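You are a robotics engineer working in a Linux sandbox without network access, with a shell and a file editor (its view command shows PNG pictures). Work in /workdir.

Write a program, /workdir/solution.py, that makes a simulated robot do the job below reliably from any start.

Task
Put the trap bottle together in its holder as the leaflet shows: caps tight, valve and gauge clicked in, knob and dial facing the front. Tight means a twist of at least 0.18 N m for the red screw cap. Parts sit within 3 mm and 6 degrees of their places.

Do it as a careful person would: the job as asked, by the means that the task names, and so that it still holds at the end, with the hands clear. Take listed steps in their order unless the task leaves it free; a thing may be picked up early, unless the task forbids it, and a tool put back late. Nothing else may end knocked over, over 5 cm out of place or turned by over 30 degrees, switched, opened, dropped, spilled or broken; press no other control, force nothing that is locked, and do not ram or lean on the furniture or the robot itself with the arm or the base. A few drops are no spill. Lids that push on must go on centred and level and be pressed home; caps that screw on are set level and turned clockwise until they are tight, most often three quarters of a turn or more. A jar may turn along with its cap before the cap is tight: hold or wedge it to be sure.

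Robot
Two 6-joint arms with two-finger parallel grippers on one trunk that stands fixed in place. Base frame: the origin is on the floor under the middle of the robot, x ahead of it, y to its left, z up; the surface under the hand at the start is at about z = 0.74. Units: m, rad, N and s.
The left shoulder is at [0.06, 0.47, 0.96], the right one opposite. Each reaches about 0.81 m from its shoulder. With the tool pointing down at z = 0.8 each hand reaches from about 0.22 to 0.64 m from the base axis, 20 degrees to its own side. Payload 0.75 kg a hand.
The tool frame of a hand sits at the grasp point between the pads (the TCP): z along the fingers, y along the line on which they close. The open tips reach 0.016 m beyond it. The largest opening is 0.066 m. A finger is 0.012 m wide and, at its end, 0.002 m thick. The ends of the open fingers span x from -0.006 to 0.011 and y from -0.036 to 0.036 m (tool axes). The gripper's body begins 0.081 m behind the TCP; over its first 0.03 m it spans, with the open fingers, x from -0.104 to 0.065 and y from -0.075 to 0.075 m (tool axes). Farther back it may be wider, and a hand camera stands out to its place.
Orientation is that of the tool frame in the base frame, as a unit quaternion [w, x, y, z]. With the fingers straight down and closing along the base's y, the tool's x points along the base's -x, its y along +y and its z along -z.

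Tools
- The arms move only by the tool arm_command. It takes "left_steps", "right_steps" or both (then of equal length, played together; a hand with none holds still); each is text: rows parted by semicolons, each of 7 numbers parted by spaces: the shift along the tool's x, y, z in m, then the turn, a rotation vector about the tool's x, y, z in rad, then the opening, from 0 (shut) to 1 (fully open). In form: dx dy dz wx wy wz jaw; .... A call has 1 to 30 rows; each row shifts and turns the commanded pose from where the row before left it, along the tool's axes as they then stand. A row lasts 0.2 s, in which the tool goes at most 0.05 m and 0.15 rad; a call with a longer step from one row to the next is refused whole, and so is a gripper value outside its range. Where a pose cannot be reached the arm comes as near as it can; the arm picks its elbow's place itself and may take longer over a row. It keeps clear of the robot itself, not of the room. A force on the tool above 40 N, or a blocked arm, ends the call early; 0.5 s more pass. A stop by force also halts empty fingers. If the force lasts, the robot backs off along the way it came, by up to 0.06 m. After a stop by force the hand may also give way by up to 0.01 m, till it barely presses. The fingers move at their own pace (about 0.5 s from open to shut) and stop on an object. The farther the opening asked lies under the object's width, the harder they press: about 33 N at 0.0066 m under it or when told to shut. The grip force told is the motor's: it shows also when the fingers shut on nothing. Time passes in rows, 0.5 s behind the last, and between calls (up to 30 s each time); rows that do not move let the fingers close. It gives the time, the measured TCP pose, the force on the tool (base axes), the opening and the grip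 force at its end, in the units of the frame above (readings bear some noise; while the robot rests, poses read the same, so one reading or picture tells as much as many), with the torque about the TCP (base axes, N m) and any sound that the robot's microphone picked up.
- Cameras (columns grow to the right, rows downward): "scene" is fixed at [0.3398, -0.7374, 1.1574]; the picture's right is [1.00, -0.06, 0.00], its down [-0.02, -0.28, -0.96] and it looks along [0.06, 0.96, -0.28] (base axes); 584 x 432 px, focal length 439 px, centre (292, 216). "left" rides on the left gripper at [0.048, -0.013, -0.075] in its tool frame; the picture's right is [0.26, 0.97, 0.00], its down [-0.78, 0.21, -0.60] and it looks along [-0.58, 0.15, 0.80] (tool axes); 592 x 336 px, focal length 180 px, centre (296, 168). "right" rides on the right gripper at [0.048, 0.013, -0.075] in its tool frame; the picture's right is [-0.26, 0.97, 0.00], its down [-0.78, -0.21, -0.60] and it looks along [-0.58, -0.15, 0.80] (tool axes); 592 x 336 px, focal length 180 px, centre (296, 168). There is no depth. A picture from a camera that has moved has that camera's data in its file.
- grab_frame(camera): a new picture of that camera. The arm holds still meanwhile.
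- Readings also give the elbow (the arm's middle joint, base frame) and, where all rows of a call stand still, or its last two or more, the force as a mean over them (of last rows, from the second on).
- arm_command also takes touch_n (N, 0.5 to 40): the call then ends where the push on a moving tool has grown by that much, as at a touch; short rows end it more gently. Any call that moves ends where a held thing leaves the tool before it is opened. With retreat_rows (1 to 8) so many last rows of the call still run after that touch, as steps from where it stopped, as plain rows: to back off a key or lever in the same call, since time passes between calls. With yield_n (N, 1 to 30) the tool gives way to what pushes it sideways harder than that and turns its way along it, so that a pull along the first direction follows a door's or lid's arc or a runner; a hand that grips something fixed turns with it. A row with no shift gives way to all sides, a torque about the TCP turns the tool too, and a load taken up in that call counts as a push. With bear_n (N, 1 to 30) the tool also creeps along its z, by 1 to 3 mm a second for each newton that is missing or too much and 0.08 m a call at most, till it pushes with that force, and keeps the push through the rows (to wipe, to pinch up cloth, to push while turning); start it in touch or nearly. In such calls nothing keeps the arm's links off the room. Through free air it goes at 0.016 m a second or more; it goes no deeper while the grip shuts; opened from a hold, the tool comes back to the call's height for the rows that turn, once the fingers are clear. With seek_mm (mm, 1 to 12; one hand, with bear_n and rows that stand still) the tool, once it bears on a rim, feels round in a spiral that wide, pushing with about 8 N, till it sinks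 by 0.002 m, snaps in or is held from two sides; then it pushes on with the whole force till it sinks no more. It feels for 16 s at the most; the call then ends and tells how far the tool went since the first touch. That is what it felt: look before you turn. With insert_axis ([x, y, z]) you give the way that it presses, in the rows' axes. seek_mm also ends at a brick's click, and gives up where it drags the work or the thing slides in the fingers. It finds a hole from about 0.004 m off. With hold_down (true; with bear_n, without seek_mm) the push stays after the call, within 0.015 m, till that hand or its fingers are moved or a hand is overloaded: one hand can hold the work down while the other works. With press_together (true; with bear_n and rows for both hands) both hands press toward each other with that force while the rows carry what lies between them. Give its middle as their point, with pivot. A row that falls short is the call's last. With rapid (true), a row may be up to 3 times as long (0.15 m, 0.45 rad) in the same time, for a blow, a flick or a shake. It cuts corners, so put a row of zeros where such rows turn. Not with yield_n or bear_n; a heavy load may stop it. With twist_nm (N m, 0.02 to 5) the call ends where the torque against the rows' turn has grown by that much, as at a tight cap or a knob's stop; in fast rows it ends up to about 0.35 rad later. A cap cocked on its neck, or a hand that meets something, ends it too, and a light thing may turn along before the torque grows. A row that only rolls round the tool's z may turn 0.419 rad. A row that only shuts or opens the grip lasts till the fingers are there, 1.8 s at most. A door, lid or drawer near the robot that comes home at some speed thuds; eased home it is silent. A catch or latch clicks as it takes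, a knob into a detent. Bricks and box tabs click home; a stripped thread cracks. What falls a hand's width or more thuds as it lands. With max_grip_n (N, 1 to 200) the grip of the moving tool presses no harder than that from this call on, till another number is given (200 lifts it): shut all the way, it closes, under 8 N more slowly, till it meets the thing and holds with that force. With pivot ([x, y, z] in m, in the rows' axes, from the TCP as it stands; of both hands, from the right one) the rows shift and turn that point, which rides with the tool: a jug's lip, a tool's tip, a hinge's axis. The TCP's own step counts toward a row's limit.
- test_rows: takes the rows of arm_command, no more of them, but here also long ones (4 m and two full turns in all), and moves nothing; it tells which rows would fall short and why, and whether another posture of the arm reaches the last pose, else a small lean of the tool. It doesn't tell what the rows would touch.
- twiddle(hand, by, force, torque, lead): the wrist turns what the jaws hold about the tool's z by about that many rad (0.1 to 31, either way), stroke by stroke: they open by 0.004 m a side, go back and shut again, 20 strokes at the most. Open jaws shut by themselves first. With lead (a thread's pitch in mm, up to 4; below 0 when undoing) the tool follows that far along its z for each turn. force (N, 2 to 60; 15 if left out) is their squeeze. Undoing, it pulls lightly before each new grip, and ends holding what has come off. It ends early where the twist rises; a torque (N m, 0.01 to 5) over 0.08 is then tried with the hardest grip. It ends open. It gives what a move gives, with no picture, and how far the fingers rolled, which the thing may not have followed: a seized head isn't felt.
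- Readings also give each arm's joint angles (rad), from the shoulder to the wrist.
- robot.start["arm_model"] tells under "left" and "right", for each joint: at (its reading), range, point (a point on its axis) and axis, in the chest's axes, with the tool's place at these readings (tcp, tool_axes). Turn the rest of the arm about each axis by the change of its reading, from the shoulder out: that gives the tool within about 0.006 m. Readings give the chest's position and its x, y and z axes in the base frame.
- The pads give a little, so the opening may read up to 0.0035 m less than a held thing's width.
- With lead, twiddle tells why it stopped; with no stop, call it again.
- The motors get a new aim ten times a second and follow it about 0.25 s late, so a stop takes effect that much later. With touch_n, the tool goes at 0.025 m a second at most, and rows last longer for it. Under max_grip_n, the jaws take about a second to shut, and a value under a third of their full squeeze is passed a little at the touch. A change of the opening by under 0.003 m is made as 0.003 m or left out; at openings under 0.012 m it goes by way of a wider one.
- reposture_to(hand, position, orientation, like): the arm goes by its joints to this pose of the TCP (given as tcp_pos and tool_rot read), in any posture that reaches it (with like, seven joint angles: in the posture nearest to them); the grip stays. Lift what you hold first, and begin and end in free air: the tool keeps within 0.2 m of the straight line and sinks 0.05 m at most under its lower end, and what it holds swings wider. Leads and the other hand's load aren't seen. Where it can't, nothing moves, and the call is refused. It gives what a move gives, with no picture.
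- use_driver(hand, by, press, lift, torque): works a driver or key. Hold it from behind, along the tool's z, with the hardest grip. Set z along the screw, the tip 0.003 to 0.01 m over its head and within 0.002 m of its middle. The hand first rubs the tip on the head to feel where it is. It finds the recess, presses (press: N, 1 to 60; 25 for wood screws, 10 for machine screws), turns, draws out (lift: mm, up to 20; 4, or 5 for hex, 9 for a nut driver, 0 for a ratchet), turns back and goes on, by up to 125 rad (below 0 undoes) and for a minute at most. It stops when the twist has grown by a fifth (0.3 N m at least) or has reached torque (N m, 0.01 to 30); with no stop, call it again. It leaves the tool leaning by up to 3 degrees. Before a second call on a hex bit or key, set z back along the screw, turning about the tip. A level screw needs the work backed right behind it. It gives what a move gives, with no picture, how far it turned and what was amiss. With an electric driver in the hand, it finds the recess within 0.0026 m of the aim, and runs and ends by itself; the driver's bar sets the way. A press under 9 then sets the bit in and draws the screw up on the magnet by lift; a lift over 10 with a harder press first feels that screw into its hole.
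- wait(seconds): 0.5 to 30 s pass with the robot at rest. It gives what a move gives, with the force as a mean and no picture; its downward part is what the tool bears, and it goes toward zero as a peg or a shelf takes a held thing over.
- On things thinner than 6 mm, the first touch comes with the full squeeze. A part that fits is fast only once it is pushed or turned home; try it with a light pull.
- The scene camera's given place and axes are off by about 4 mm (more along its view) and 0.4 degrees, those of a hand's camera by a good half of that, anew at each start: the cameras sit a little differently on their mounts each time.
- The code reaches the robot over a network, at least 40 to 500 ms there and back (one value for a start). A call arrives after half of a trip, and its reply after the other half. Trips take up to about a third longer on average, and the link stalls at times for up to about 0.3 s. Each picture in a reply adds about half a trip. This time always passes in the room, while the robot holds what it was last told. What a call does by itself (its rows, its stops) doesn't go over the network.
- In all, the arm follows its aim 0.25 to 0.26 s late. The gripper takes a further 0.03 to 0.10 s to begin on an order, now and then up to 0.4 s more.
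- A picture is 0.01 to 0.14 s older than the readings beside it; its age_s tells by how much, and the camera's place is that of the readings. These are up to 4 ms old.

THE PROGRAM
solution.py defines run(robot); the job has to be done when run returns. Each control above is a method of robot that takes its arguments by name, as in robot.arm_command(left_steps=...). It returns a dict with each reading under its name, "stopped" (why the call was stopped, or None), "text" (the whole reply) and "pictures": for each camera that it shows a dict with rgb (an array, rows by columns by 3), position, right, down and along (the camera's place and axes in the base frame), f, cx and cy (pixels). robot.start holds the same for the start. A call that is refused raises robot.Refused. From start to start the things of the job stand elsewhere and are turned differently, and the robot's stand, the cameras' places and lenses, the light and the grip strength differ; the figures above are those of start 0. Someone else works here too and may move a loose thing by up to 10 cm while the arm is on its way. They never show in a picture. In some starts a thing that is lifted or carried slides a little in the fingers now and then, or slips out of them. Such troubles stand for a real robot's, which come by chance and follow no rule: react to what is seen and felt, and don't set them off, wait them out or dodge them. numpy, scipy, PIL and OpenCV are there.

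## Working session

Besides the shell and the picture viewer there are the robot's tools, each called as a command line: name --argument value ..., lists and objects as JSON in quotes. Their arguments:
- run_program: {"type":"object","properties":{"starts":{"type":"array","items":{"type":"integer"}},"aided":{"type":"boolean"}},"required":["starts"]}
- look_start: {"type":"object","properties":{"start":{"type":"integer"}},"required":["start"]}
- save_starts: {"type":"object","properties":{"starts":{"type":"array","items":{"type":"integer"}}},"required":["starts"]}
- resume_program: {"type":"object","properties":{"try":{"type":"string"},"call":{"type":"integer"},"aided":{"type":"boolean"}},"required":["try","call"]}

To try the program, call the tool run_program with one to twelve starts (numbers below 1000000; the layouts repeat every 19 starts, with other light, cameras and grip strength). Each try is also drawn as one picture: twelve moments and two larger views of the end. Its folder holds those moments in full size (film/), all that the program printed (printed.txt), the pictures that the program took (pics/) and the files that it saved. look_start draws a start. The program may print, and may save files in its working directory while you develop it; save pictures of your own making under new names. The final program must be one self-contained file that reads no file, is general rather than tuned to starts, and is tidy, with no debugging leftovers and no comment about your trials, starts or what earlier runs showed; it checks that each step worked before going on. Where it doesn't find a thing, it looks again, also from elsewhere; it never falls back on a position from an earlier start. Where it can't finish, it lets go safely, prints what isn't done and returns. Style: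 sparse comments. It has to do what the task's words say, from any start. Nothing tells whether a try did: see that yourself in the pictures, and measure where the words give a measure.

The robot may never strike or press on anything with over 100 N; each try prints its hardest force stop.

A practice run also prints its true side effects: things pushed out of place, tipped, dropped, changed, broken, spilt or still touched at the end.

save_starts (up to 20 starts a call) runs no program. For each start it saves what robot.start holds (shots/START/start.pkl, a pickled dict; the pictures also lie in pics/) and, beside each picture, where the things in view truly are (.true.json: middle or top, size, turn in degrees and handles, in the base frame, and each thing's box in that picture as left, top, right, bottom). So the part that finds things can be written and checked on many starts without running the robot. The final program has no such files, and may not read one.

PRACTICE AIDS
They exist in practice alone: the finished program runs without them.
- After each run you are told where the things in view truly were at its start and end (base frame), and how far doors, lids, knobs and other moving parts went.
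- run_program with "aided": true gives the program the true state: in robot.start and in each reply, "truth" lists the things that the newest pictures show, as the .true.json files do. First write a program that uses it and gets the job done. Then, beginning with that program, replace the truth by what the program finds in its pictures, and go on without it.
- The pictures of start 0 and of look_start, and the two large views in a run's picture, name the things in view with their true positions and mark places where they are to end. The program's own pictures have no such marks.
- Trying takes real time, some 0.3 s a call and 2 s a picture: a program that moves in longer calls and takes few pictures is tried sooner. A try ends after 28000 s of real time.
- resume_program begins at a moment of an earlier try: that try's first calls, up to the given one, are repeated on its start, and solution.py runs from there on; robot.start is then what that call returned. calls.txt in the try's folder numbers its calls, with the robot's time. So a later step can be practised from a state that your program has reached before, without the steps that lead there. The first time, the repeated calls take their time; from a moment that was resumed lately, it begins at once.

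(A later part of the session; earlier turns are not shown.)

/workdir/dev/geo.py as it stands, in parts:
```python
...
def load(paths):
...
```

View /workdir/v/a.png

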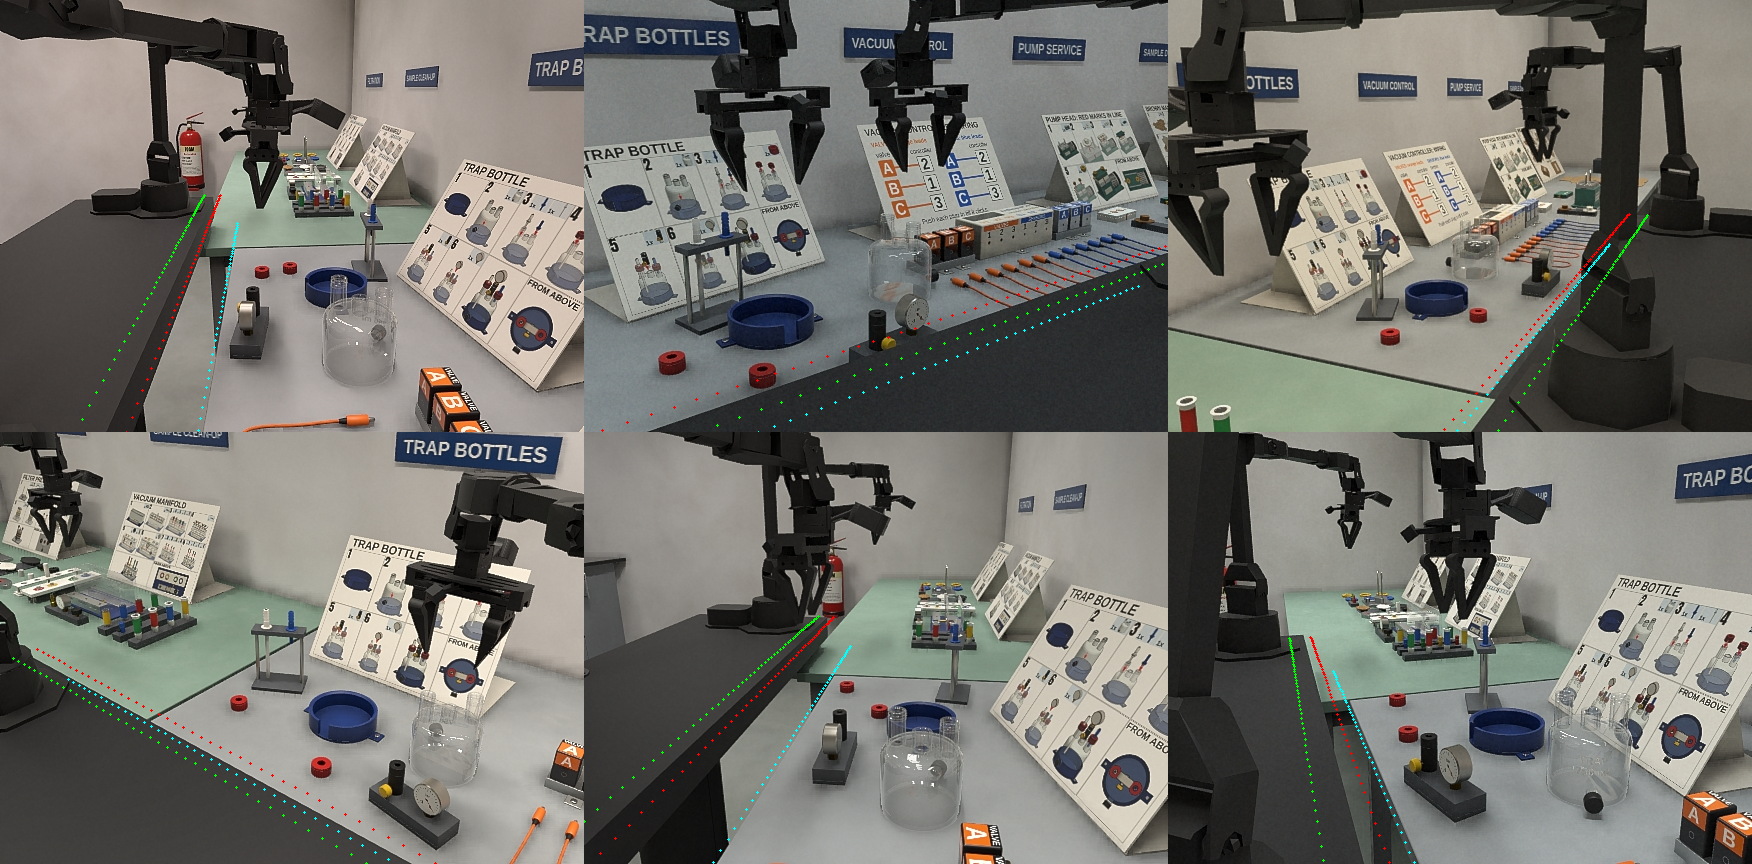

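```bash
cd /workdir; cat dev/ex2.py; cat dev/see.py; cat dev/mont.py; cat dev/zoom.py | head -60; cat solution.py | head -50
```

```text
import sys,pickle; sys.path.insert(0,'/workdir/dev')
for f in ('a_kin','b_arm'): exec(open(f'/workdir/src/{f}.py').read())
np.set_printoptions(precision=1,suppress=True,linewidth=170)
CAL={'left':np.r_[-.00553,.00113,-.00154,0,0,0,rad([-.14,-.1-.08,-.02+.08,-.34,-1.84,1.72]),.00043,-.001,-.00352,rad([.11,-.16,.02])],
     'right':np.r_[0,-.00064,-.00037,0,0,0,rad([-.13,.2-.08,-.5+.08,.47,.83,-.02]),.00007,-.0018,-.00237,rad([-.04,.09,0])]}
HOLDER=standing(.4817,.040,rad(180.1)); SEAT=raised(HOLDER,.007)
LOG=[]
def arms(robot):
    A={h:Arm(robot,h) for h in SIDE}
    for h in A: A[h].errors=CAL[h].copy()
    return A
def snap(a,tag=''):
    g=a.robot.grab_frame(camera=a.hand); LOG.append(dict(h=a.hand,q=a.q,gap=a.gap,pic=g['pictures'][a.hand],truth=g.get('truth'),tag=tag,C=a.pose@a.eye(),M=a.pose)); pickle.dump(LOG,open('log.pkl','wb')); return g.get('truth')
def truth(robot,*names):
    g=robot.grab_frame(camera='scene')
    for t in g['truth']:
        if any(n in t['name'] for n in names): print('      truth',t['name'],t['centre'],t['yaw'],'tilt',t['tilt'],t['foot_top_z'])
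def rep(a,goal,tag):
    M=a.pose; x=[l for l in a.reply['text'].split('\n') if not l.startswith(('left_','right_','chest','clock','left joints','right joints'))]
    print('%.0fs'%a.reply['clock'],tag,'err',(M-goal)[:3,3]*1e3,np.degrees(untwist(M@inv(goal))[3:]),'F',a.force,'T',(a.torque*100).round(),'gap %.1f'%(a.gap*1e3),a.reply[a.hand+'_finger_force'],a.reply['stopped'] or '',*x)
def carry(a,goal,speed=0.1,dyaw=None):
    S=a.pose; D=goal@inv(S); d=yaw_of(D) if dyaw is None else dyaw; n=30; out=[]
    rest=untwist(inv(turn(2,d)@S)@goal)[3:]
    for k in range(1,n+1):
        M=turn(2,d*k/n)@S@twist(np.r_[0,0,0,rest*k/n]); M[:3,3]=S[:3,3]+(goal-S)[:3,3]*k/n; out.append(M)
    return a.follow(out,speed)
import os
def stage(A,name,**extra):
    pickle.dump((  {h:{k:v for k,v in a.__dict__.items() if k!='robot'} for h,a in A.items()},extra),open(f'stage_{name}.pkl','wb'))
    print('== stage',name,'clock',max(a.reply['clock'] for a in A.values()))
def restore(robot,path):
    S,extra=pickle.load(open(path,'rb')); A={}
    for h in S: a=Arm.__new__(Arm); a.__dict__.update(S[h]); a.robot=robot; A[h]=a
    return A,extra
def tr(robot,name,cam='scene'):
    g=robot.grab_frame(camera=cam)
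    return [t for t in g['truth'] if name in t['name']]
def bottle_truth(robot):
    t=tr(robot,'three-neck')[0]; y=rad(t['yaw']-90); print('      bottle',t['centre'],t['yaw'],t['tilt'],t['foot_top_z'])
    return standing(t['centre'][0]-.0135*np.cos(y),t['centre'][1]-.0135*np.sin(y),y,t['foot_top_z'][0])
def go(a,goal,tag,speed=.1,settle=True,**k):
    a.line(goal,speed,**k); rep(a,goal,tag)
    if settle: 
        c=a.reply['clock']; o=a.settle(goal); rep(a,goal,'   settled %.1f in %.1fs'%(o*1e3,a.reply['clock']-c))
def show(robot,*names,cam='scene'):
    T=robot.grab_frame(camera=cam)['truth']
    for t in T:
        if any(n in t['name'] for n in names): print('      ',t['name'],t['centre'],t['yaw'],'tilt',t['tilt'],t['foot_top_z'])
    return T
SENT=[]
_send=Arm.send
def send(self,aims,**o):
    r=_send(self,aims,**o); SENT.append(dict(h=self.hand,aim=self.aim.copy(),q=self.q.copy(),F=self.force,T=self.torque,sag=self.sag.copy(),stop=r,o=o,t=self.reply['clock'])); pickle.dump(SENT,open('sent.pkl','wb')); return r
Arm.send=send
def cap_truth(robot,near,cam='scene'):
    T=tr(robot,'screw cap',cam)
    if T:
        t=min(T,key=lambda t:norm(np.array(t['centre'][:2])-near[:2])); print('       cap',t['centre'],t['yaw'],'tilt',t['tilt'],t['foot_top_z']); return t
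def view(a,eye,target,upx,row=-.35):
    """tool pose whose camera is at eye and sees target in the picture's upper part; upx: where the picture's down points"""
    z=np.subtract(target,eye); z/=norm(z); x=np.cross(upx,z); x/=norm(x)
    C=shift(*eye); C[:3,:3]=np.stack([x,np.cross(z,x),z],1)
    return C@turn(0,row)@inv(a.eye())
import sys,pickle; sys.path.insert(0,'/workdir/dev')
from mont import mont
L=pickle.load(open('/workdir/runs/%s/log.pkl'%sys.argv[1],'rb'))
I=[int(x) for x in sys.argv[2:]] or list(range(len(L)))
mont([L[i]['pic']['rgb'] for i in I],3,'/workdir/v/a.png',['%d %s %s'%(i,L[i]['h'],L[i]['tag']) for i in I])
print(len(L))
import numpy as np, cv2
def mont(ims,cols,path,labels=None,scale=1):
    ims=[np.ascontiguousarray(i).copy() for i in ims]
    if scale!=1: ims=[cv2.resize(i,None,fx=scale,fy=scale,interpolation=cv2.INTER_CUBIC if scale>1 else cv2.INTER_AREA) for i in ims]
    h=max(i.shape[0] for i in ims); w=max(i.shape[1] for i in ims); rows=-(-len(ims)//cols)
    W=np.zeros((h*rows,w*cols,3),np.uint8)
    for k,i in enumerate(ims):
        if labels is not None: cv2.putText(i,str(labels[k]),(3,16),0,0.55,(255,255,0),2)
        W[h*(k//cols):h*(k//cols)+i.shape[0],w*(k%cols):w*(k%cols)+i.shape[1]]=i
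    cv2.imwrite(path,W[...,::-1])
import sys,pickle; sys.path.insert(0,'/workdir/dev')
import numpy as np,cv2
from mont import mont
def crop(e,P,half=45,scale=6,marks=(),gain=1.0):
    C=e['C']; f=e['pic']['f']; c=np.array([e['pic']['cx'],e['pic']['cy']])
    pr=lambda P:(lambda p:p[...,:2]/p[...,2:]*f+c)((np.asarray(P)-C[:3,3])@C[:3,:3])
    u=pr(P); o=np.round(u-half)
    M=np.array([[scale,0,-(o[0]-.5)*scale-.5],[0,scale,-(o[1]-.5)*scale-.5]],float)
    im=cv2.warpAffine(np.clip(e['pic']['rgb']*gain,0,255).astype(np.uint8),M,(2*half*scale,2*half*scale),flags=cv2.INTER_CUBIC)
    for m,col in marks:
        for p in (pr(m)-o)*scale: cv2.circle(im,(int(p[0]),int(p[1])),1,col,-1)
    return im
def ring(c,r,z,n=40):
    a=np.arange(n)*2*np.pi/n; return np.stack([c[0]+r*np.cos(a),c[1]+r*np.sin(a),0*a+z],1)
def side(e,P,w=.03,h=.04,res=1e-4,gain=1.0):
    """picture resampled on the vertical plane through P facing the camera, with a 5 mm grid"""
    C=e['C']; f=e['pic']['f']; c=np.array([e['pic']['cx'],e['pic']['cy']])
    d=np.asarray(P)-C[:3,3]; u=np.cross(d,[0,0,1]); u/=np.linalg.norm(u)
    X,Z=np.meshgrid(np.arange(-w,w,res),np.arange(h,-h,-res)); W=P+X[...,None]*u+Z[...,None]*np.array([0,0,1])
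    p=(W-C[:3,3])@C[:3,:3]; m=(p[...,:2]/p[...,2:]*f+c-.5).astype(np.float32)
    im=cv2.remap(np.clip(e['pic']['rgb']*gain,0,255).astype(np.uint8),m,None,cv2.INTER_CUBIC)
    s=int(round(.005/res)); im[::s,::s]=(255,255,0)
    for i in range(0,im.shape[0],s):
        for j in range(0,im.shape[1],s): cv2.circle(im,(j,i),1,(255,255,0),-1)
        cv2.putText(im,'%.3f'%(P[2]+h-i*res),(0,i+4),0,.4,(0,255,255),1)
    return im,np.degrees(np.arctan2(-d[2],np.hypot(*d[:2])))
exec(open('/workdir/dev/ex2.py').read())
def run(robot):
    A,_=restore(robot,'/workdir/runs/019_start5/stage_on.pkl'); a=A['right']; b=A['left']
    P=a.pose; pt=apply(inv(P),P[:3,3]-[0,0,.045])
    for F in (5,10,14,18,22,26):
        a.press(P,F,pt); rep(a,P,'push %d'%F); show(robot,'vent')
    snap(a); snap(b); a.press(P,0,pt); rep(a,P,'relax'); a.grip(.034); go(a,raised(a.pose,.04),'up',settle=False); snap(a); snap(b)
    t=[t for t in show(robot,'vent','bottle') if 'vent' in t['name']][0]; y=rad(t['yaw']-90)
    stage(A,'valve')
    V1=standing(t['centre'][0]-.008*np.cos(y),t['centre'][1]-.008*np.sin(y),y,t['foot_top_z'][1]); V0=standing(.302,-.061,rad(-175.1),.766)@shift(y=.030)
    G=hand_pose([0,0,.032],rad(-90),rad(50))@shift(z=-.002); W=V0@G; P=V1@G
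    print(a.margin(W),a.margin(raised(W,.06)),a.margin(P),a.margin(raised(P,.03)))
    a.line(a.pose@shift(z=-.08)); a.reposture(raised(W,.1)); a.grip(.042); go(a,raised(W,.05),'pre'); snap(a)
    go(a,W,'at',.04); snap(a); a.grip(0); rep(a,W,'grip'); show(robot,'gauge')
    go(a,raised(W,.03),'lift',.03,False); snap(a); show(robot,'gauge','block'); go(a,raised(W,.19),'lift',.1,False); snap(a)
    carry(a,raised(P,.035)); go(a,raised(P,.018),'over',.05); snap(a); snap(b); show(robot,'gauge','vent')
    stage(A,'over')
    for z in (.010,.006,.002):
        go(a,raised(P,z),'down %g'%z,.03,False,free=False); show(robot,'gauge')
    snap(a); snap(b); pt=apply(inv(P),V1[:3,3])
    for F in (5,10,14,18,22,26):
        a.press(P,F,pt); rep(a,P,'push %d'%F); show(robot,'gauge')
    snap(a); snap(b); a.press(P,0,pt); rep(a,P,'relax'); a.grip(.034); go(a,a.pose@shift(z=-.06),'up',settle=False); snap(a); snap(b); show(robot,'gauge','vent','bottle')
```

```bash
cd /workdir; cat dev/geo.py; cat dev/geofit2.py; cat dev/hull.py | head -70
```

```text
import sys; sys.path.insert(0,'/workdir/dev')
from kin import *
import pickle, cv2
from scipy.ndimage import map_coordinates
def D(v): return T(Rot.from_rotvec(v[3:6]).as_matrix(),v[:3])
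inv=np.linalg.inv
class Cyl:
    def __init__(s,r,z0,z1,hole=0,M=np.eye(4),n=40,parts='tbsh',solid=True): s.__dict__.update(locals())
    def edges(s,eye):
        e=(eye-s.M[:3,3])@s.M[:3,:3]; a=(np.arange(s.n)+.5)*2*np.pi/s.n
        u=np.stack([np.cos(a),np.sin(a),0*a],1); t=np.stack([-u[:,1],u[:,0],0*a],1); z=np.array([0,0,1.])
        P=[];Tn=[]
        if 't' in s.parts: P+=[u*s.r+z*s.z1];Tn+=[t]
        if 'b' in s.parts: P+=[u*s.r+z*s.z0];Tn+=[t]
        if 'h' in s.parts and s.hole: P+=[u*s.hole+z*s.z1];Tn+=[t]
        if 'f' in s.parts and s.hole: P+=[u*s.hole+z*s.z0];Tn+=[t]
        if 's' in s.parts:
            d=np.hypot(*e[:2]); b=np.arctan2(e[1],e[0]); w=np.arccos(min(1,s.r/d)); zz=np.linspace(s.z0,s.z1,10)[1:-1]
            for k in (b-w,b+w): P+=[np.stack([s.r*np.cos(k)+0*zz,s.r*np.sin(k)+0*zz,zz],1)];Tn+=[np.tile(z,(8,1))]
        return np.concatenate(P)@s.M[:3,:3].T+s.M[:3,3],np.concatenate(Tn)@s.M[:3,:3].T
    def inside(s,P):
        p=(P-s.M[:3,3])@s.M[:3,:3]; r=np.hypot(p[...,0],p[...,1]); e=2e-4
        return s.solid&(r<s.r-e)&(r>s.hole+e if s.hole else True)&(p[...,2]>s.z0+e)&(p[...,2]<s.z1-e)
class Box:
    def __init__(s,lo,hi,n=8,solid=True): s.lo=np.array(lo);s.hi=np.array(hi);s.n=n;s.solid=solid
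    def edges(s,eye):
        P=[];Tn=[]; t=(np.arange(s.n)+.5)/s.n
        for k in range(3):
            for a in (0,1):
                for b in (0,1):
                    w=np.zeros((s.n,3)); w[:,k]=t; w[:,(k+1)%3]=a; w[:,(k+2)%3]=b
                    P+=[s.lo+w*(s.hi-s.lo)]; Tn+=[np.tile(np.eye(3)[k],(s.n,1))]
        return np.concatenate(P),np.concatenate(Tn)
    def inside(s,P): return s.solid&np.all((P>s.lo+2e-4)&(P<s.hi-2e-4),-1)
STEPS=0.0006*1.22**np.arange(28)
def edges(sol,eye):
    E=[s.edges(eye) for s in sol]; return np.concatenate([e[0] for e in E]),np.concatenate([e[1] for e in E])
def visible(sol,P,eye):
    d=eye-P; d/=np.linalg.norm(d,axis=1)[:,None]; Q=P[:,None]+d[:,None]*STEPS[:,None]
    return ~np.any([s.inside(Q).any(1) for s in sol],0)
def proj(C,P,f=179.9,c=(296,168)):
    p=(P-C[:3,3])@C[:3,:3]; z=np.where(p[...,2:]>0.01,p[...,2:],np.nan); return p[...,:2]/z*f+c
def sample(img,uv):
    m=np.nan_to_num(uv-0.5,nan=-100).astype(np.float32); sh=m.shape[:-1]; m=m.reshape(len(m),-1,2)
    o=cv2.remap(img,m,None,cv2.INTER_LINEAR,borderMode=cv2.BORDER_CONSTANT,borderValue=0)
    return o.reshape(sh+o.shape[2:])
def search(img,uv,n,R):
    s=np.arange(-R-1,R+1.01,0.5); pr=sample(img,uv[:,None]+n[:,None]*s[:,None])
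    g=np.linalg.norm(pr[:,2:]-pr[:,:-2],axis=-1); s=s[1:-1]
    pk=(g[:,1:-1]>=g[:,2:])&(g[:,1:-1]>g[:,:-2])
    k=(g[:,1:-1]*pk*np.exp(-0.5*(s[1:-1]/(0.7*R))**2)).argmax(1)+1; i=np.arange(len(k))
    a,b,c=g[i,k-1],g[i,k],g[i,k+1]
    return s[k]+0.25*(a-c)/np.minimum(a-2*b+c,-1e-6),b*pk[i,k-1]
def load(paths):
    L=[]
    for p in paths:
        d=pickle.load(open(p+'/log.pkl','rb')); st=d['start']
        mount={h:inv(T(np.array(st['arm_model'][h]['tool_axes']).T,np.array(st['arm_model'][h]['tcp'])+[0,0,.96]))@campose(st['pictures'][h]) for h in SIGN}
        for e in d['log']:
            if e['h']=='scene': continue
            e['mount']=mount[e['h']]; q=ik(e['h'],campose(e['pic'])@inv(e['mount']))
            if q is not None and np.abs(q-e['q']).max()<0.1: e['q']=q
            e['img']=cv2.GaussianBlur(e['pic']['rgb'].astype(np.float32),(0,0),0.6); L.append(e)
    return L
import sys; sys.path.insert(0,'/workdir/dev')
from geo import *; from mont import *
np.set_printoptions(precision=2,suppress=True,linewidth=170)
L=[e for e in load(['runs/004_start5','runs/005_start5']) if e['gap']>0.06]
MK={}
for h in SIGN:
    m=(np.percentile(np.stack([e['pic']['rgb'].max(-1) for e in L if e['h']==h]),85,axis=0)<85).astype(np.uint8)
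    m=cv2.dilate(cv2.morphologyEx(m,cv2.MORPH_OPEN,np.ones((3,3))),np.ones((7,7)))==0; m[:3]=m[-3:]=0; m[:,:3]=m[:,-3:]=0; MK[h]=m.astype(np.float32)
k0=np.load('runs/004_start5/k.npy'); X2Z=T(Ry(np.pi/2))
G={};SG={}
def par(sg,**k):
    for a,b in k.items(): G[a]=b; SG[a]=sg
for i in range(24): par(([.03]*6+[.003]*3+[.004]*3)[i%12],**{f'k{i}':k0[i]})
par(.02,hx=.48,hy=.039); par(.3,ha=np.radians(180-1))
par(.003,h_r=.065,h_ri=.058,h_z=.037,h_f=.004,h_n=.010,h_nz=.006,t_r=.085,t_w=.01,t_z=.004,s_r=.075,s_rr=.004,s_z=.006)
par(.0003,c1x=.349,c1y=.12,c2x=.452,c2y=.202,sx=.5766,sy=.089,bx=.302,by=-.061); par(.01,sa=np.radians(-168),ba=np.radians(-175))
par(.001,c_r=.0168,c_z=.019,c_h=.0065)
par(.003,st_l=.055,st_w=.035,st_z=.008,tp_l=.055,tp_w=.017,tp_z0=.122,tp_z1=.132,rod_y=.047,rod_r=.004,tu_y=.026,fl_r=.0115,fl_z=.134,hd_r=.0055,hd_z=.172,hd_h=.003,sh_r=.0035,sh_z=.1,shl_z=.014,tu_x=0)
par(.003,b_l=.065,b_w=.025,b_z=.026,v_y=-.035,v_x=0,v_r=.012,v_z=.076,v_h=.0045,kn_r=.008,kn_0=.018,kn_1=.028,kn_z=.048,g_y=.03,g_r=.024,g_0=-.011,g_1=.011,g_z=.059)
par(.003,px=.4845,py=-.2135,p_r=.009,p_0=.071,p_1=.0835,p_z=.02); par(.02,pa=np.radians(-92)); SG['px']=SG['py']=.0004
class Ring(Cyl):
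    def inside(s,P): return Cyl.inside(s,P)&~((P[...,0]>0)&(np.abs(P[...,1])<s.nw)&(P[...,2]>s.nz))
    def edges(s,eye):
        P,Tn=Cyl.edges(s,eye); bad=(P[:,0]>0)&(np.abs(P[:,1])<0.012)&(P[:,2]>0.01); P[bad]=[0,0,.001]
        t=np.linspace(.2,.8,4); A=[P];B=[Tn]
        for sg in(-1,1):
            x0=np.sqrt(s.hole**2-s.nw**2); x1=np.sqrt(s.r**2-s.nw**2)
            A+=[np.stack([x0+(x1-x0)*t,sg*s.nw+0*t,s.z1+0*t],1)];B+=[np.tile([1,0,0],(4,1))]
            for x in(x0,x1): A+=[np.stack([x+0*t,sg*s.nw+0*t,s.nz+(s.z1-s.nz)*t],1)];B+=[np.tile([0,0,1],(4,1))]
        return np.concatenate(A),np.concatenate(B)
def objs(g):
    g=type('g',(),g); P=lambda x,y,a=0:T(Rz(a),[x,y,.74]); at=lambda x,y,z=0:T(p=[x,y,z])
    ring=Ring(g.h_r,0,g.h_z,g.h_ri,n=72); ring.nw=g.h_n; ring.nz=g.h_nz
    O={'holder':(P(g.hx,g.hy,g.ha),[ring,Cyl(g.h_r-.0005,0,g.h_f,parts='t',n=1),Cyl(g.h_ri,0,g.h_f+1e-4,parts='t',solid=False),Box([-g.t_w,.064,0],[g.t_w,g.t_r,g.t_z],4),Box([-g.t_w,-g.t_r,0],[g.t_w,-.064,g.t_z],4)]+[Cyl(g.s_rr,0,g.s_z,M=at(0,k*g.s_r),n=8,parts='t') for k in(-1,1)])}
    for n,x,y in(('c1',g.c1x,g.c1y),('c2',g.c2x,g.c2y)): O[n]=(P(x,y),[Cyl(g.c_r,0,g.c_z,g.c_h,n=20)])
    S=[Box([-g.st_w,-g.st_l,0],[g.st_w,g.st_l,g.st_z]),Box([-g.tp_w,-g.tp_l,g.tp_z0],[g.tp_w,g.tp_l,g.tp_z1])]
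    for k in(-1,1): S+=[Cyl(g.rod_r,g.st_z,g.tp_z0,M=at(0,k*g.rod_y),parts='s'),Cyl(g.fl_r,g.tp_z1,g.fl_z,M=at(g.tu_x,k*g.tu_y),parts='t',n=16),Cyl(g.hd_r,g.fl_z,g.hd_z,g.hd_h,M=at(g.tu_x,k*g.tu_y),parts='tsh',n=10),Cyl(g.sh_r,g.sh_z if k>0 else g.shl_z,g.tp_z0,M=at(g.tu_x,k*g.tu_y),parts='sb',n=8)]
    O['stand']=(P(g.sx,g.sy,g.sa),S)
    O['block']=(P(g.bx,g.by,g.ba),[Box([-g.b_w,-g.b_l,0],[g.b_w,g.b_l,g.b_z]),Cyl(g.v_r,g.b_z,g.v_z,g.v_h,M=at(g.v_x,g.v_y),n=20),Cyl(g.kn_r,g.kn_0,g.kn_1,M=at(g.v_x,g.v_y,g.kn_z)@X2Z,n=16),Cyl(g.g_r,g.g_0,g.g_1,M=at(0,g.g_y,g.g_z)@X2Z,n=32)])
    O['port']=(P(g.px,g.py,g.pa),[Cyl(g.p_r,g.p_0,g.p_1,M=at(0,0,g.p_z)@X2Z,n=16),Cyl(.056,0,.1,parts='t',n=1)])
    return O
def cam(g,e):
    k=np.array([g[f'k{i+(12 if e["h"]=="right" else 0)}'] for i in range(12)]); return fk(e['h'],e['q']+k[:6])@D(k[6:])@e['mount']
def pts(M,sol,C):
    eye=(C[:3,3]-M[:3,3])@M[:3,:3]; P,Tn=edges(sol,eye); return P,Tn,eye
def uvs(M,sol,C):
    P,Tn,eye=pts(M,sol,C); return proj(inv(M)@C,P)

import scipy.sparse as sp, scipy.sparse.linalg as spl
G.update(pickle.load(open('dev/G.pkl','rb'))); G0=dict(G)
Cs=[cam(G,e) for e in L]; C0=[c.copy() for c in Cs]
names=[a for a in G if not(a[0]=='k' and a[1].isdigit())]; nv=len(L)
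for R in [4,3,2.5,2,2,1.5,1.5,1.5]:
    O=objs(G); obs=[]
    for i,e in enumerate(L):
        for n,(M,sol) in O.items():
            if np.linalg.norm(M[:3,3]-Cs[i][:3,3])>0.45: continue
            P,Tn,eye=pts(M,sol,Cs[i]); Cm=inv(M)@Cs[i]; uv=proj(Cm,P); t=proj(Cm,P+1e-4*Tn)-uv; nt=np.linalg.norm(t,axis=1)
            ok=(sample(MK[e['h']],uv)>0.99)
            if ok.sum()<10: continue
            ok&=visible(sol,P,eye)
            for n2,(M2,s2) in O.items():
                if n2!=n and n2!='port' and np.linalg.norm(M2[:3,3]-M[:3,3])<0.15: A=inv(M2)@M; ok&=visible(s2,P@A[:3,:3].T+A[:3,3],A[:3,:3]@eye+A[:3,3])
            ix=np.nonzero(ok)[0]
            if len(ix)<10: continue
            nn=np.stack([-t[ix,1],t[ix,0]],1)/nt[ix,None]; d,g=search(e['img'],uv[ix],nn,R); k=g>5
            obs.append((i,n,ix[k],nn[k],uv[ix][k]+nn[k]*d[k,None],np.minimum(g[k],25)/25))
    def res(O,Cs,only=None): return [((uvs(*O[n],Cs[i])[ix]-q)*nn).sum(1) if only is None or n in only else None for i,n,ix,nn,q,w in obs]
    r0=res(O,Cs); r=np.concatenate(r0); J=[]
    for a in names:
        g=dict(G); g[a]+=1e-5; O2=objs(g)
        r1=res(O2,Cs,[n for n in O if not np.allclose(O[n][0],O2[n][0],atol=1e-9,rtol=0) or np.abs(edges(O[n][1],np.ones(3))[0]-edges(O2[n][1],np.ones(3))[0]).max()>0])
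        J.append(np.concatenate([0*a0 if b is None else (b-a0)/1e-5 for a0,b in zip(r0,r1)]))
    vi=np.concatenate([np.full(len(o[2]),o[0]) for o in obs])
    Jv=np.array([(np.concatenate(res(O,[c@D(np.eye(6)[k]*1e-5) for c in Cs]))-r)/1e-5 for k in range(6)]).T
    J=sp.hstack([sp.csr_matrix(np.array(J).T),sp.csr_matrix((Jv.ravel(),(np.repeat(np.arange(len(r)),6),(6*vi[:,None]+np.arange(6)).ravel())),shape=(len(r),6*nv))]).tocsr()
    w0=np.concatenate([o[5] for o in obs])
    sg=np.r_[[SG[a]*(1e-3 if R>2.6 and '_' in a else 0.1 if a in('c1x','c1y','c2x','c2y','sx','sy','bx','by') else 1) for a in names],np.tile([.003]*3+[.01]*3,nv)]
    dv=np.array([np.r_[(inv(a)@b)[:3,3],Rot.from_matrix((inv(a)@b)[:3,:3]).as_rotvec()] for a,b in zip(C0,Cs)])
    x0=np.r_[[G[a]-G0[a] for a in names],dv.ravel()]; d=np.zeros(len(sg))
    for _ in range(8):
        w=w0/(1+((r+J@d)/(0.25*R))**2)**1.5/0.5**2
        H=(J.T@J.multiply(w[:,None])).toarray()+np.diag(1/sg**2); d=-np.linalg.solve(H,J.T@(w*r)+x0/sg**2)
    for a,v in zip(names,d): G[a]+=v
    Cs=[c@D(v) for c,v in zip(Cs,d[len(names):].reshape(-1,6))]
    print(R,len(r),np.median(np.abs(r)),flush=True)
cov=np.linalg.inv(H); n0=len(names)
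sd=np.array([np.sqrt(np.trace(cov[n0+6*i:n0+6*i+3,n0+6*i:n0+6*i+3])) for i in range(nv)])
print({a:round(float(np.degrees(v) if a in('ha','sa','ba','pa') else v*1e3),1) for a,v in G.items() if not(a[0]=='k' and a[1].isdigit())})
pickle.dump(dict(G=G,V=[dict(h=e['h'],q=e['q'],mount=e['mount'],C=c,sd=s,cmd=e['cmd'],F=e['F']) for e,c,s in zip(L,Cs,sd)]),open('dev/G2.pkl','wb'))
for i,e in enumerate(L):
    if sd[i]<0.0005 and (i%2==0 or i>104):
        M=fk(e['h'],e['q']); Mt=Cs[i]@inv(e['mount']); print(i,e['h'][0],np.degrees(e['q']).round(0),((Cs[i]-C0[i])[:3,3]*1e3).round(1),np.degrees(Rot.from_matrix(Cs[i][:3,:3]@C0[i][:3,:3].T).as_rotvec()).round(1))
import pickle,numpy as np,cv2,sys
sys.path.insert(0,'/workdir/dev')
from mont import mont
L=pickle.load(open('/workdir/runs/018_start5/log.pkl','rb'))[1:]
r=.0015
x=np.arange(-.12,.08,r); y=np.arange(-.09,.09,r); z=np.arange(.03,-.21,-r)
P=np.stack(np.meshgrid(x,y,z,indexing='ij'),-1).reshape(-1,3).astype(np.float32)
cnt=np.zeros(len(P),np.int8)
for e in L:
    M=(np.linalg.inv(e['C'])@e['other']).astype(np.float32); p=P@M[:3,:3].T+M[:3,3]
    u=(p[:,:2]/np.maximum(p[:,2:],.01)*e['pic']['f']+[296,168]).astype(int)
    ok=(u[:,0]>=0)&(u[:,0]<592)&(u[:,1]>=0)&(u[:,1]<336)
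    g=e['pic']['rgb'].max(2)>100; g=cv2.morphologyEx(g.astype(np.uint8),cv2.MORPH_OPEN,np.ones((3,3)))
    cnt[ok]+=g[u[ok,1],u[ok,0]]
V=(cnt<=2).reshape(len(x),len(y),len(z))
def draw(A,a,b):
    im=np.repeat(cv2.resize((255-A.T*160).astype(np.uint8),None,fx=6,fy=6,interpolation=0)[...,None],3,2)
    for v in np.arange(-.2,.1,.01):
        i=int((v-a[0])/(a[1]-a[0])*6+3); j=int((v-b[0])/(b[1]-b[0])*6+3)
        if 0<=i<im.shape[1]: im[:,i]=(255,0,0) if abs(v)<1e-6 else (150,200,255); cv2.putText(im,'%d'%round(v*100),(i-8,12),0,.4,(0,0,0),1)
        if 0<=j<im.shape[0]: im[j]=(255,0,0) if abs(v)<1e-6 else (150,200,255); cv2.putText(im,'%d'%round(v*100),(0,j+4),0,.4,(0,0,0),1)
    return im
mont([draw(V.any(1),x,z),draw(V.any(0),y,z)],2,'/workdir/v/a.png')
print(L[0]['ogap'])
for zz in (.014,.008,0,-.01,-.02,-.03,-.04,-.05,-.06,-.07):
    k=np.abs(z-zz).argmin()
    for s in (1,-1):
        S=V[:,:,k]&(s*y>.015)[None]&(np.abs(x)<.038)[:,None]
        i,j=np.nonzero(S)
        if len(i): print('z %.3f side %d x %.4f..%.4f y %.4f..%.4f'%(zz,s,x[i].min(),x[i].max(),(s*y[j]).min(),(s*y[j]).max()),end='   ')
    print()
```

```bash
cd /workdir; python3 - <<'E'
import json,pickle,numpy as np
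for s in range(19):
    st=pickle.load(open(f'shots/{s}/start.pkl','rb'))
    T={}
    for c in ('scene','left','right'):
        for t in json.load(open(f'shots/{s}/pics/000_{c}.true.json'))['things']:
            if any(k in t['name'] for k in ('three-neck','screw cap','tube stand','tube','gauge','vent','block','stand')): T[t['name']+str(t['centre'])]=t
    if s==0:
        for t in T.values(): print(t)
        print(st.keys())
    print(s, st['left_tcp_pos'],st['right_tcp_pos'],[round(st['pictures'][h]['f'],1) for h in ('left','right')], st['pictures']['scene']['position'])
E
python3 dev/see.py 012_start5
```

```text
{'name': 'three-neck bottle', 'centre': [0.486, -0.144, 0.81], 'size': [0.113, 0.14, 0.14], 'yaw': 141.0, 'tilt': 0, 'foot_top_z': [0.74, 0.88], 'box': [262, 130, 330, 217]}
{'name': 'long dip tube', 'centre': [0.581, 0.229, 0.833], 'size': [0.023, 0.023, 0.158], 'yaw': -95.0, 'tilt': 0, 'foot_top_z': [0.754, 0.912]}
{'name': 'short outlet tube', 'centre': [0.577, 0.177, 0.876], 'size': [0.023, 0.023, 0.072], 'yaw': -95.0, 'tilt': 0, 'foot_top_z': [0.84, 0.912], 'box': [496, 201, 519, 220]}
{'name': 'red screw cap', 'centre': [0.328, 0.199, 0.749], 'size': [0.034, 0.034, 0.019], 'yaw': -49.0, 'tilt': 0, 'foot_top_z': [0.74, 0.759], 'box': [488, 0, 529, 32]}
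{'name': 'red screw cap', 'centre': [0.393, 0.218, 0.749], 'size': [0.034, 0.034, 0.019], 'yaw': -49.0, 'tilt': 0, 'foot_top_z': [0.74, 0.759], 'box': [488, 52, 524, 77]}
{'name': 'vent valve', 'centre': [0.305, -0.025, 0.782], 'size': [0.024, 0.04, 0.067], 'yaw': -97.0, 'tilt': 0, 'foot_top_z': [0.749, 0.816], 'box': [341, 25, 368, 63]}
{'name': 'vacuum gauge', 'centre': [0.305, -0.091, 0.789], 'size': [0.048, 0.022, 0.068], 'yaw': -97.0, 'tilt': 0, 'foot_top_z': [0.755, 0.823], 'box': [288, 46, 324, 70]}
{'name': 'fitting block', 'centre': [0.309, -0.061, 0.753], 'size': [0.13, 0.05, 0.026], 'yaw': -97.0, 'tilt': 0, 'foot_top_z': [0.74, 0.766], 'box': [280, 27, 371, 78]}
{'name': 'tap block', 'centre': [0.538, 0.75, 0.749], 'size': [0.034, 0.2, 0.018], 'yaw': -90.0, 'tilt': 0, 'foot_top_z': [0.74, 0.758]}
{'name': 'cartridge block', 'centre': [0.538, 0.685, 0.749], 'size': [0.034, 0.2, 0.018], 'yaw': -90.0, 'tilt': 0, 'foot_top_z': [0.74, 0.758]}
{'name': 'vial block', 'centre': [0.538, 0.815, 0.749], 'size': [0.034, 0.2, 0.018], 'yaw': -90.0, 'tilt': 0, 'foot_top_z': [0.74, 0.758]}
dict_keys(['stopped', 'text', 'clock', 'left_tcp_pos', 'left_tool_rot', 'left_contact_force', 'left_ft_torque', 'left_finger_gap', 'left_finger_force', 'left_joint angles', 'left_elbow', 'right_tcp_pos', 'right_tool_rot', 'right_contact_force', 'right_ft_torque', 'right_finger_gap', 'right_finger_force', 'right_joint angles', 'right_elbow', 'chest position', 'chest axes', 'pictures', 'arm_model'])
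0 [0.2972, 0.7433, 1.0026] [0.3358, -0.1082, 1.0114] [179.9, 179.9] [ 0.3398 -0.7374  1.1574]
1 [0.3548, 0.2216, 1.0624] [0.2791, -0.0736, 1.0673] [179.9, 179.9] [-0.0803  1.1871  1.1871]
2 [0.3482, 0.6891, 1.0025] [0.2959, -0.1955, 1.1301] [179.9, 179.9] [-0.5403 -0.5376  1.485 ]
3 [0.3431, 0.6961, 1.0379] [0.3213, -0.1476, 1.0417] [179.9, 179.9] [-0.0352  1.0876  1.1623]
4 [0.3954, 0.3721, 1.1056] [0.35, -0.0319, 1.0097] [179.9, 179.9] [0.1591 0.9583 1.227 ]
5 [0.3353, 0.1109, 1.0112] [0.3299, -0.1246, 1.0116] [179.9, 179.9] [-0.2934  0.4159  1.1262]
6 [0.3616, 0.21, 1.0123] [0.263, -0.1205, 1.0863] [179.9, 179.9] [0.2667 0.7721 1.2646]
7 [0.3284, 0.7161, 1.0855] [0.3257, -0.1364, 1.0119] [179.9, 179.9] [0.169  1.1662 1.1192]
8 [0.3401, 0.7004, 1.0283] [0.3707, -0.1925, 1.0119] [179.9, 179.9] [-0.245  -0.4225  1.3191]
9 [0.2912, 0.2021, 1.1364] [0.3455, -0.0691, 1.01] [179.9, 179.9] [0.1658 0.8747 1.1151]
10 [0.3445, 0.0746, 1.0104] [0.3313, -0.2562, 1.1132] [179.9, 179.9] [0.0446 1.0201 1.3345]
11 [0.3203, 0.7228, 1.0647] [0.3212, -0.1472, 1.0122] [179.9, 179.9] [ 0.4931 -0.7552  1.1308]
12 [0.375, 0.184, 1.0112] [0.3354, -0.1094, 1.0112] [179.9, 179.9] [ 0.3988 -0.7835  1.1927]
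13 [0.3532, 0.2232, 1.0517] [0.2734, -0.0919, 1.0673] [179.9, 179.9] [0.1935 0.7625 1.2182]
14 [0.3735, 0.1868, 1.012] [0.337, -0.1036, 1.0112] [179.9, 179.9] [0.0489 0.7863 1.0776]
15 [0.3187, 0.1541, 1.0617] [0.3264, -0.1334, 1.0122] [179.9, 179.9] [ 0.2296 -0.8277  1.1514]
16 [0.3215, 0.7222, 1.0571] [0.326, -0.1351, 1.012] [179.9, 179.9] [ 0.1315 -0.7268  1.0958]
17 [0.3038, 0.7383, 1.0331] [0.2808, -0.0655, 1.0789] [179.9, 179.9] [ 0.1034 -0.7181  1.1505]
18 [0.3321, 0.7116, 1.0794] [0.3184, -0.1535, 1.0452] [179.9, 179.9] [-0.3003 -0.4141  1.2   ]
25
```

```bash
cd /workdir; python3 dev/see.py 012_start5 0 1 2 3 4 5 6 7 8 9 10 11
```

```text
25
```

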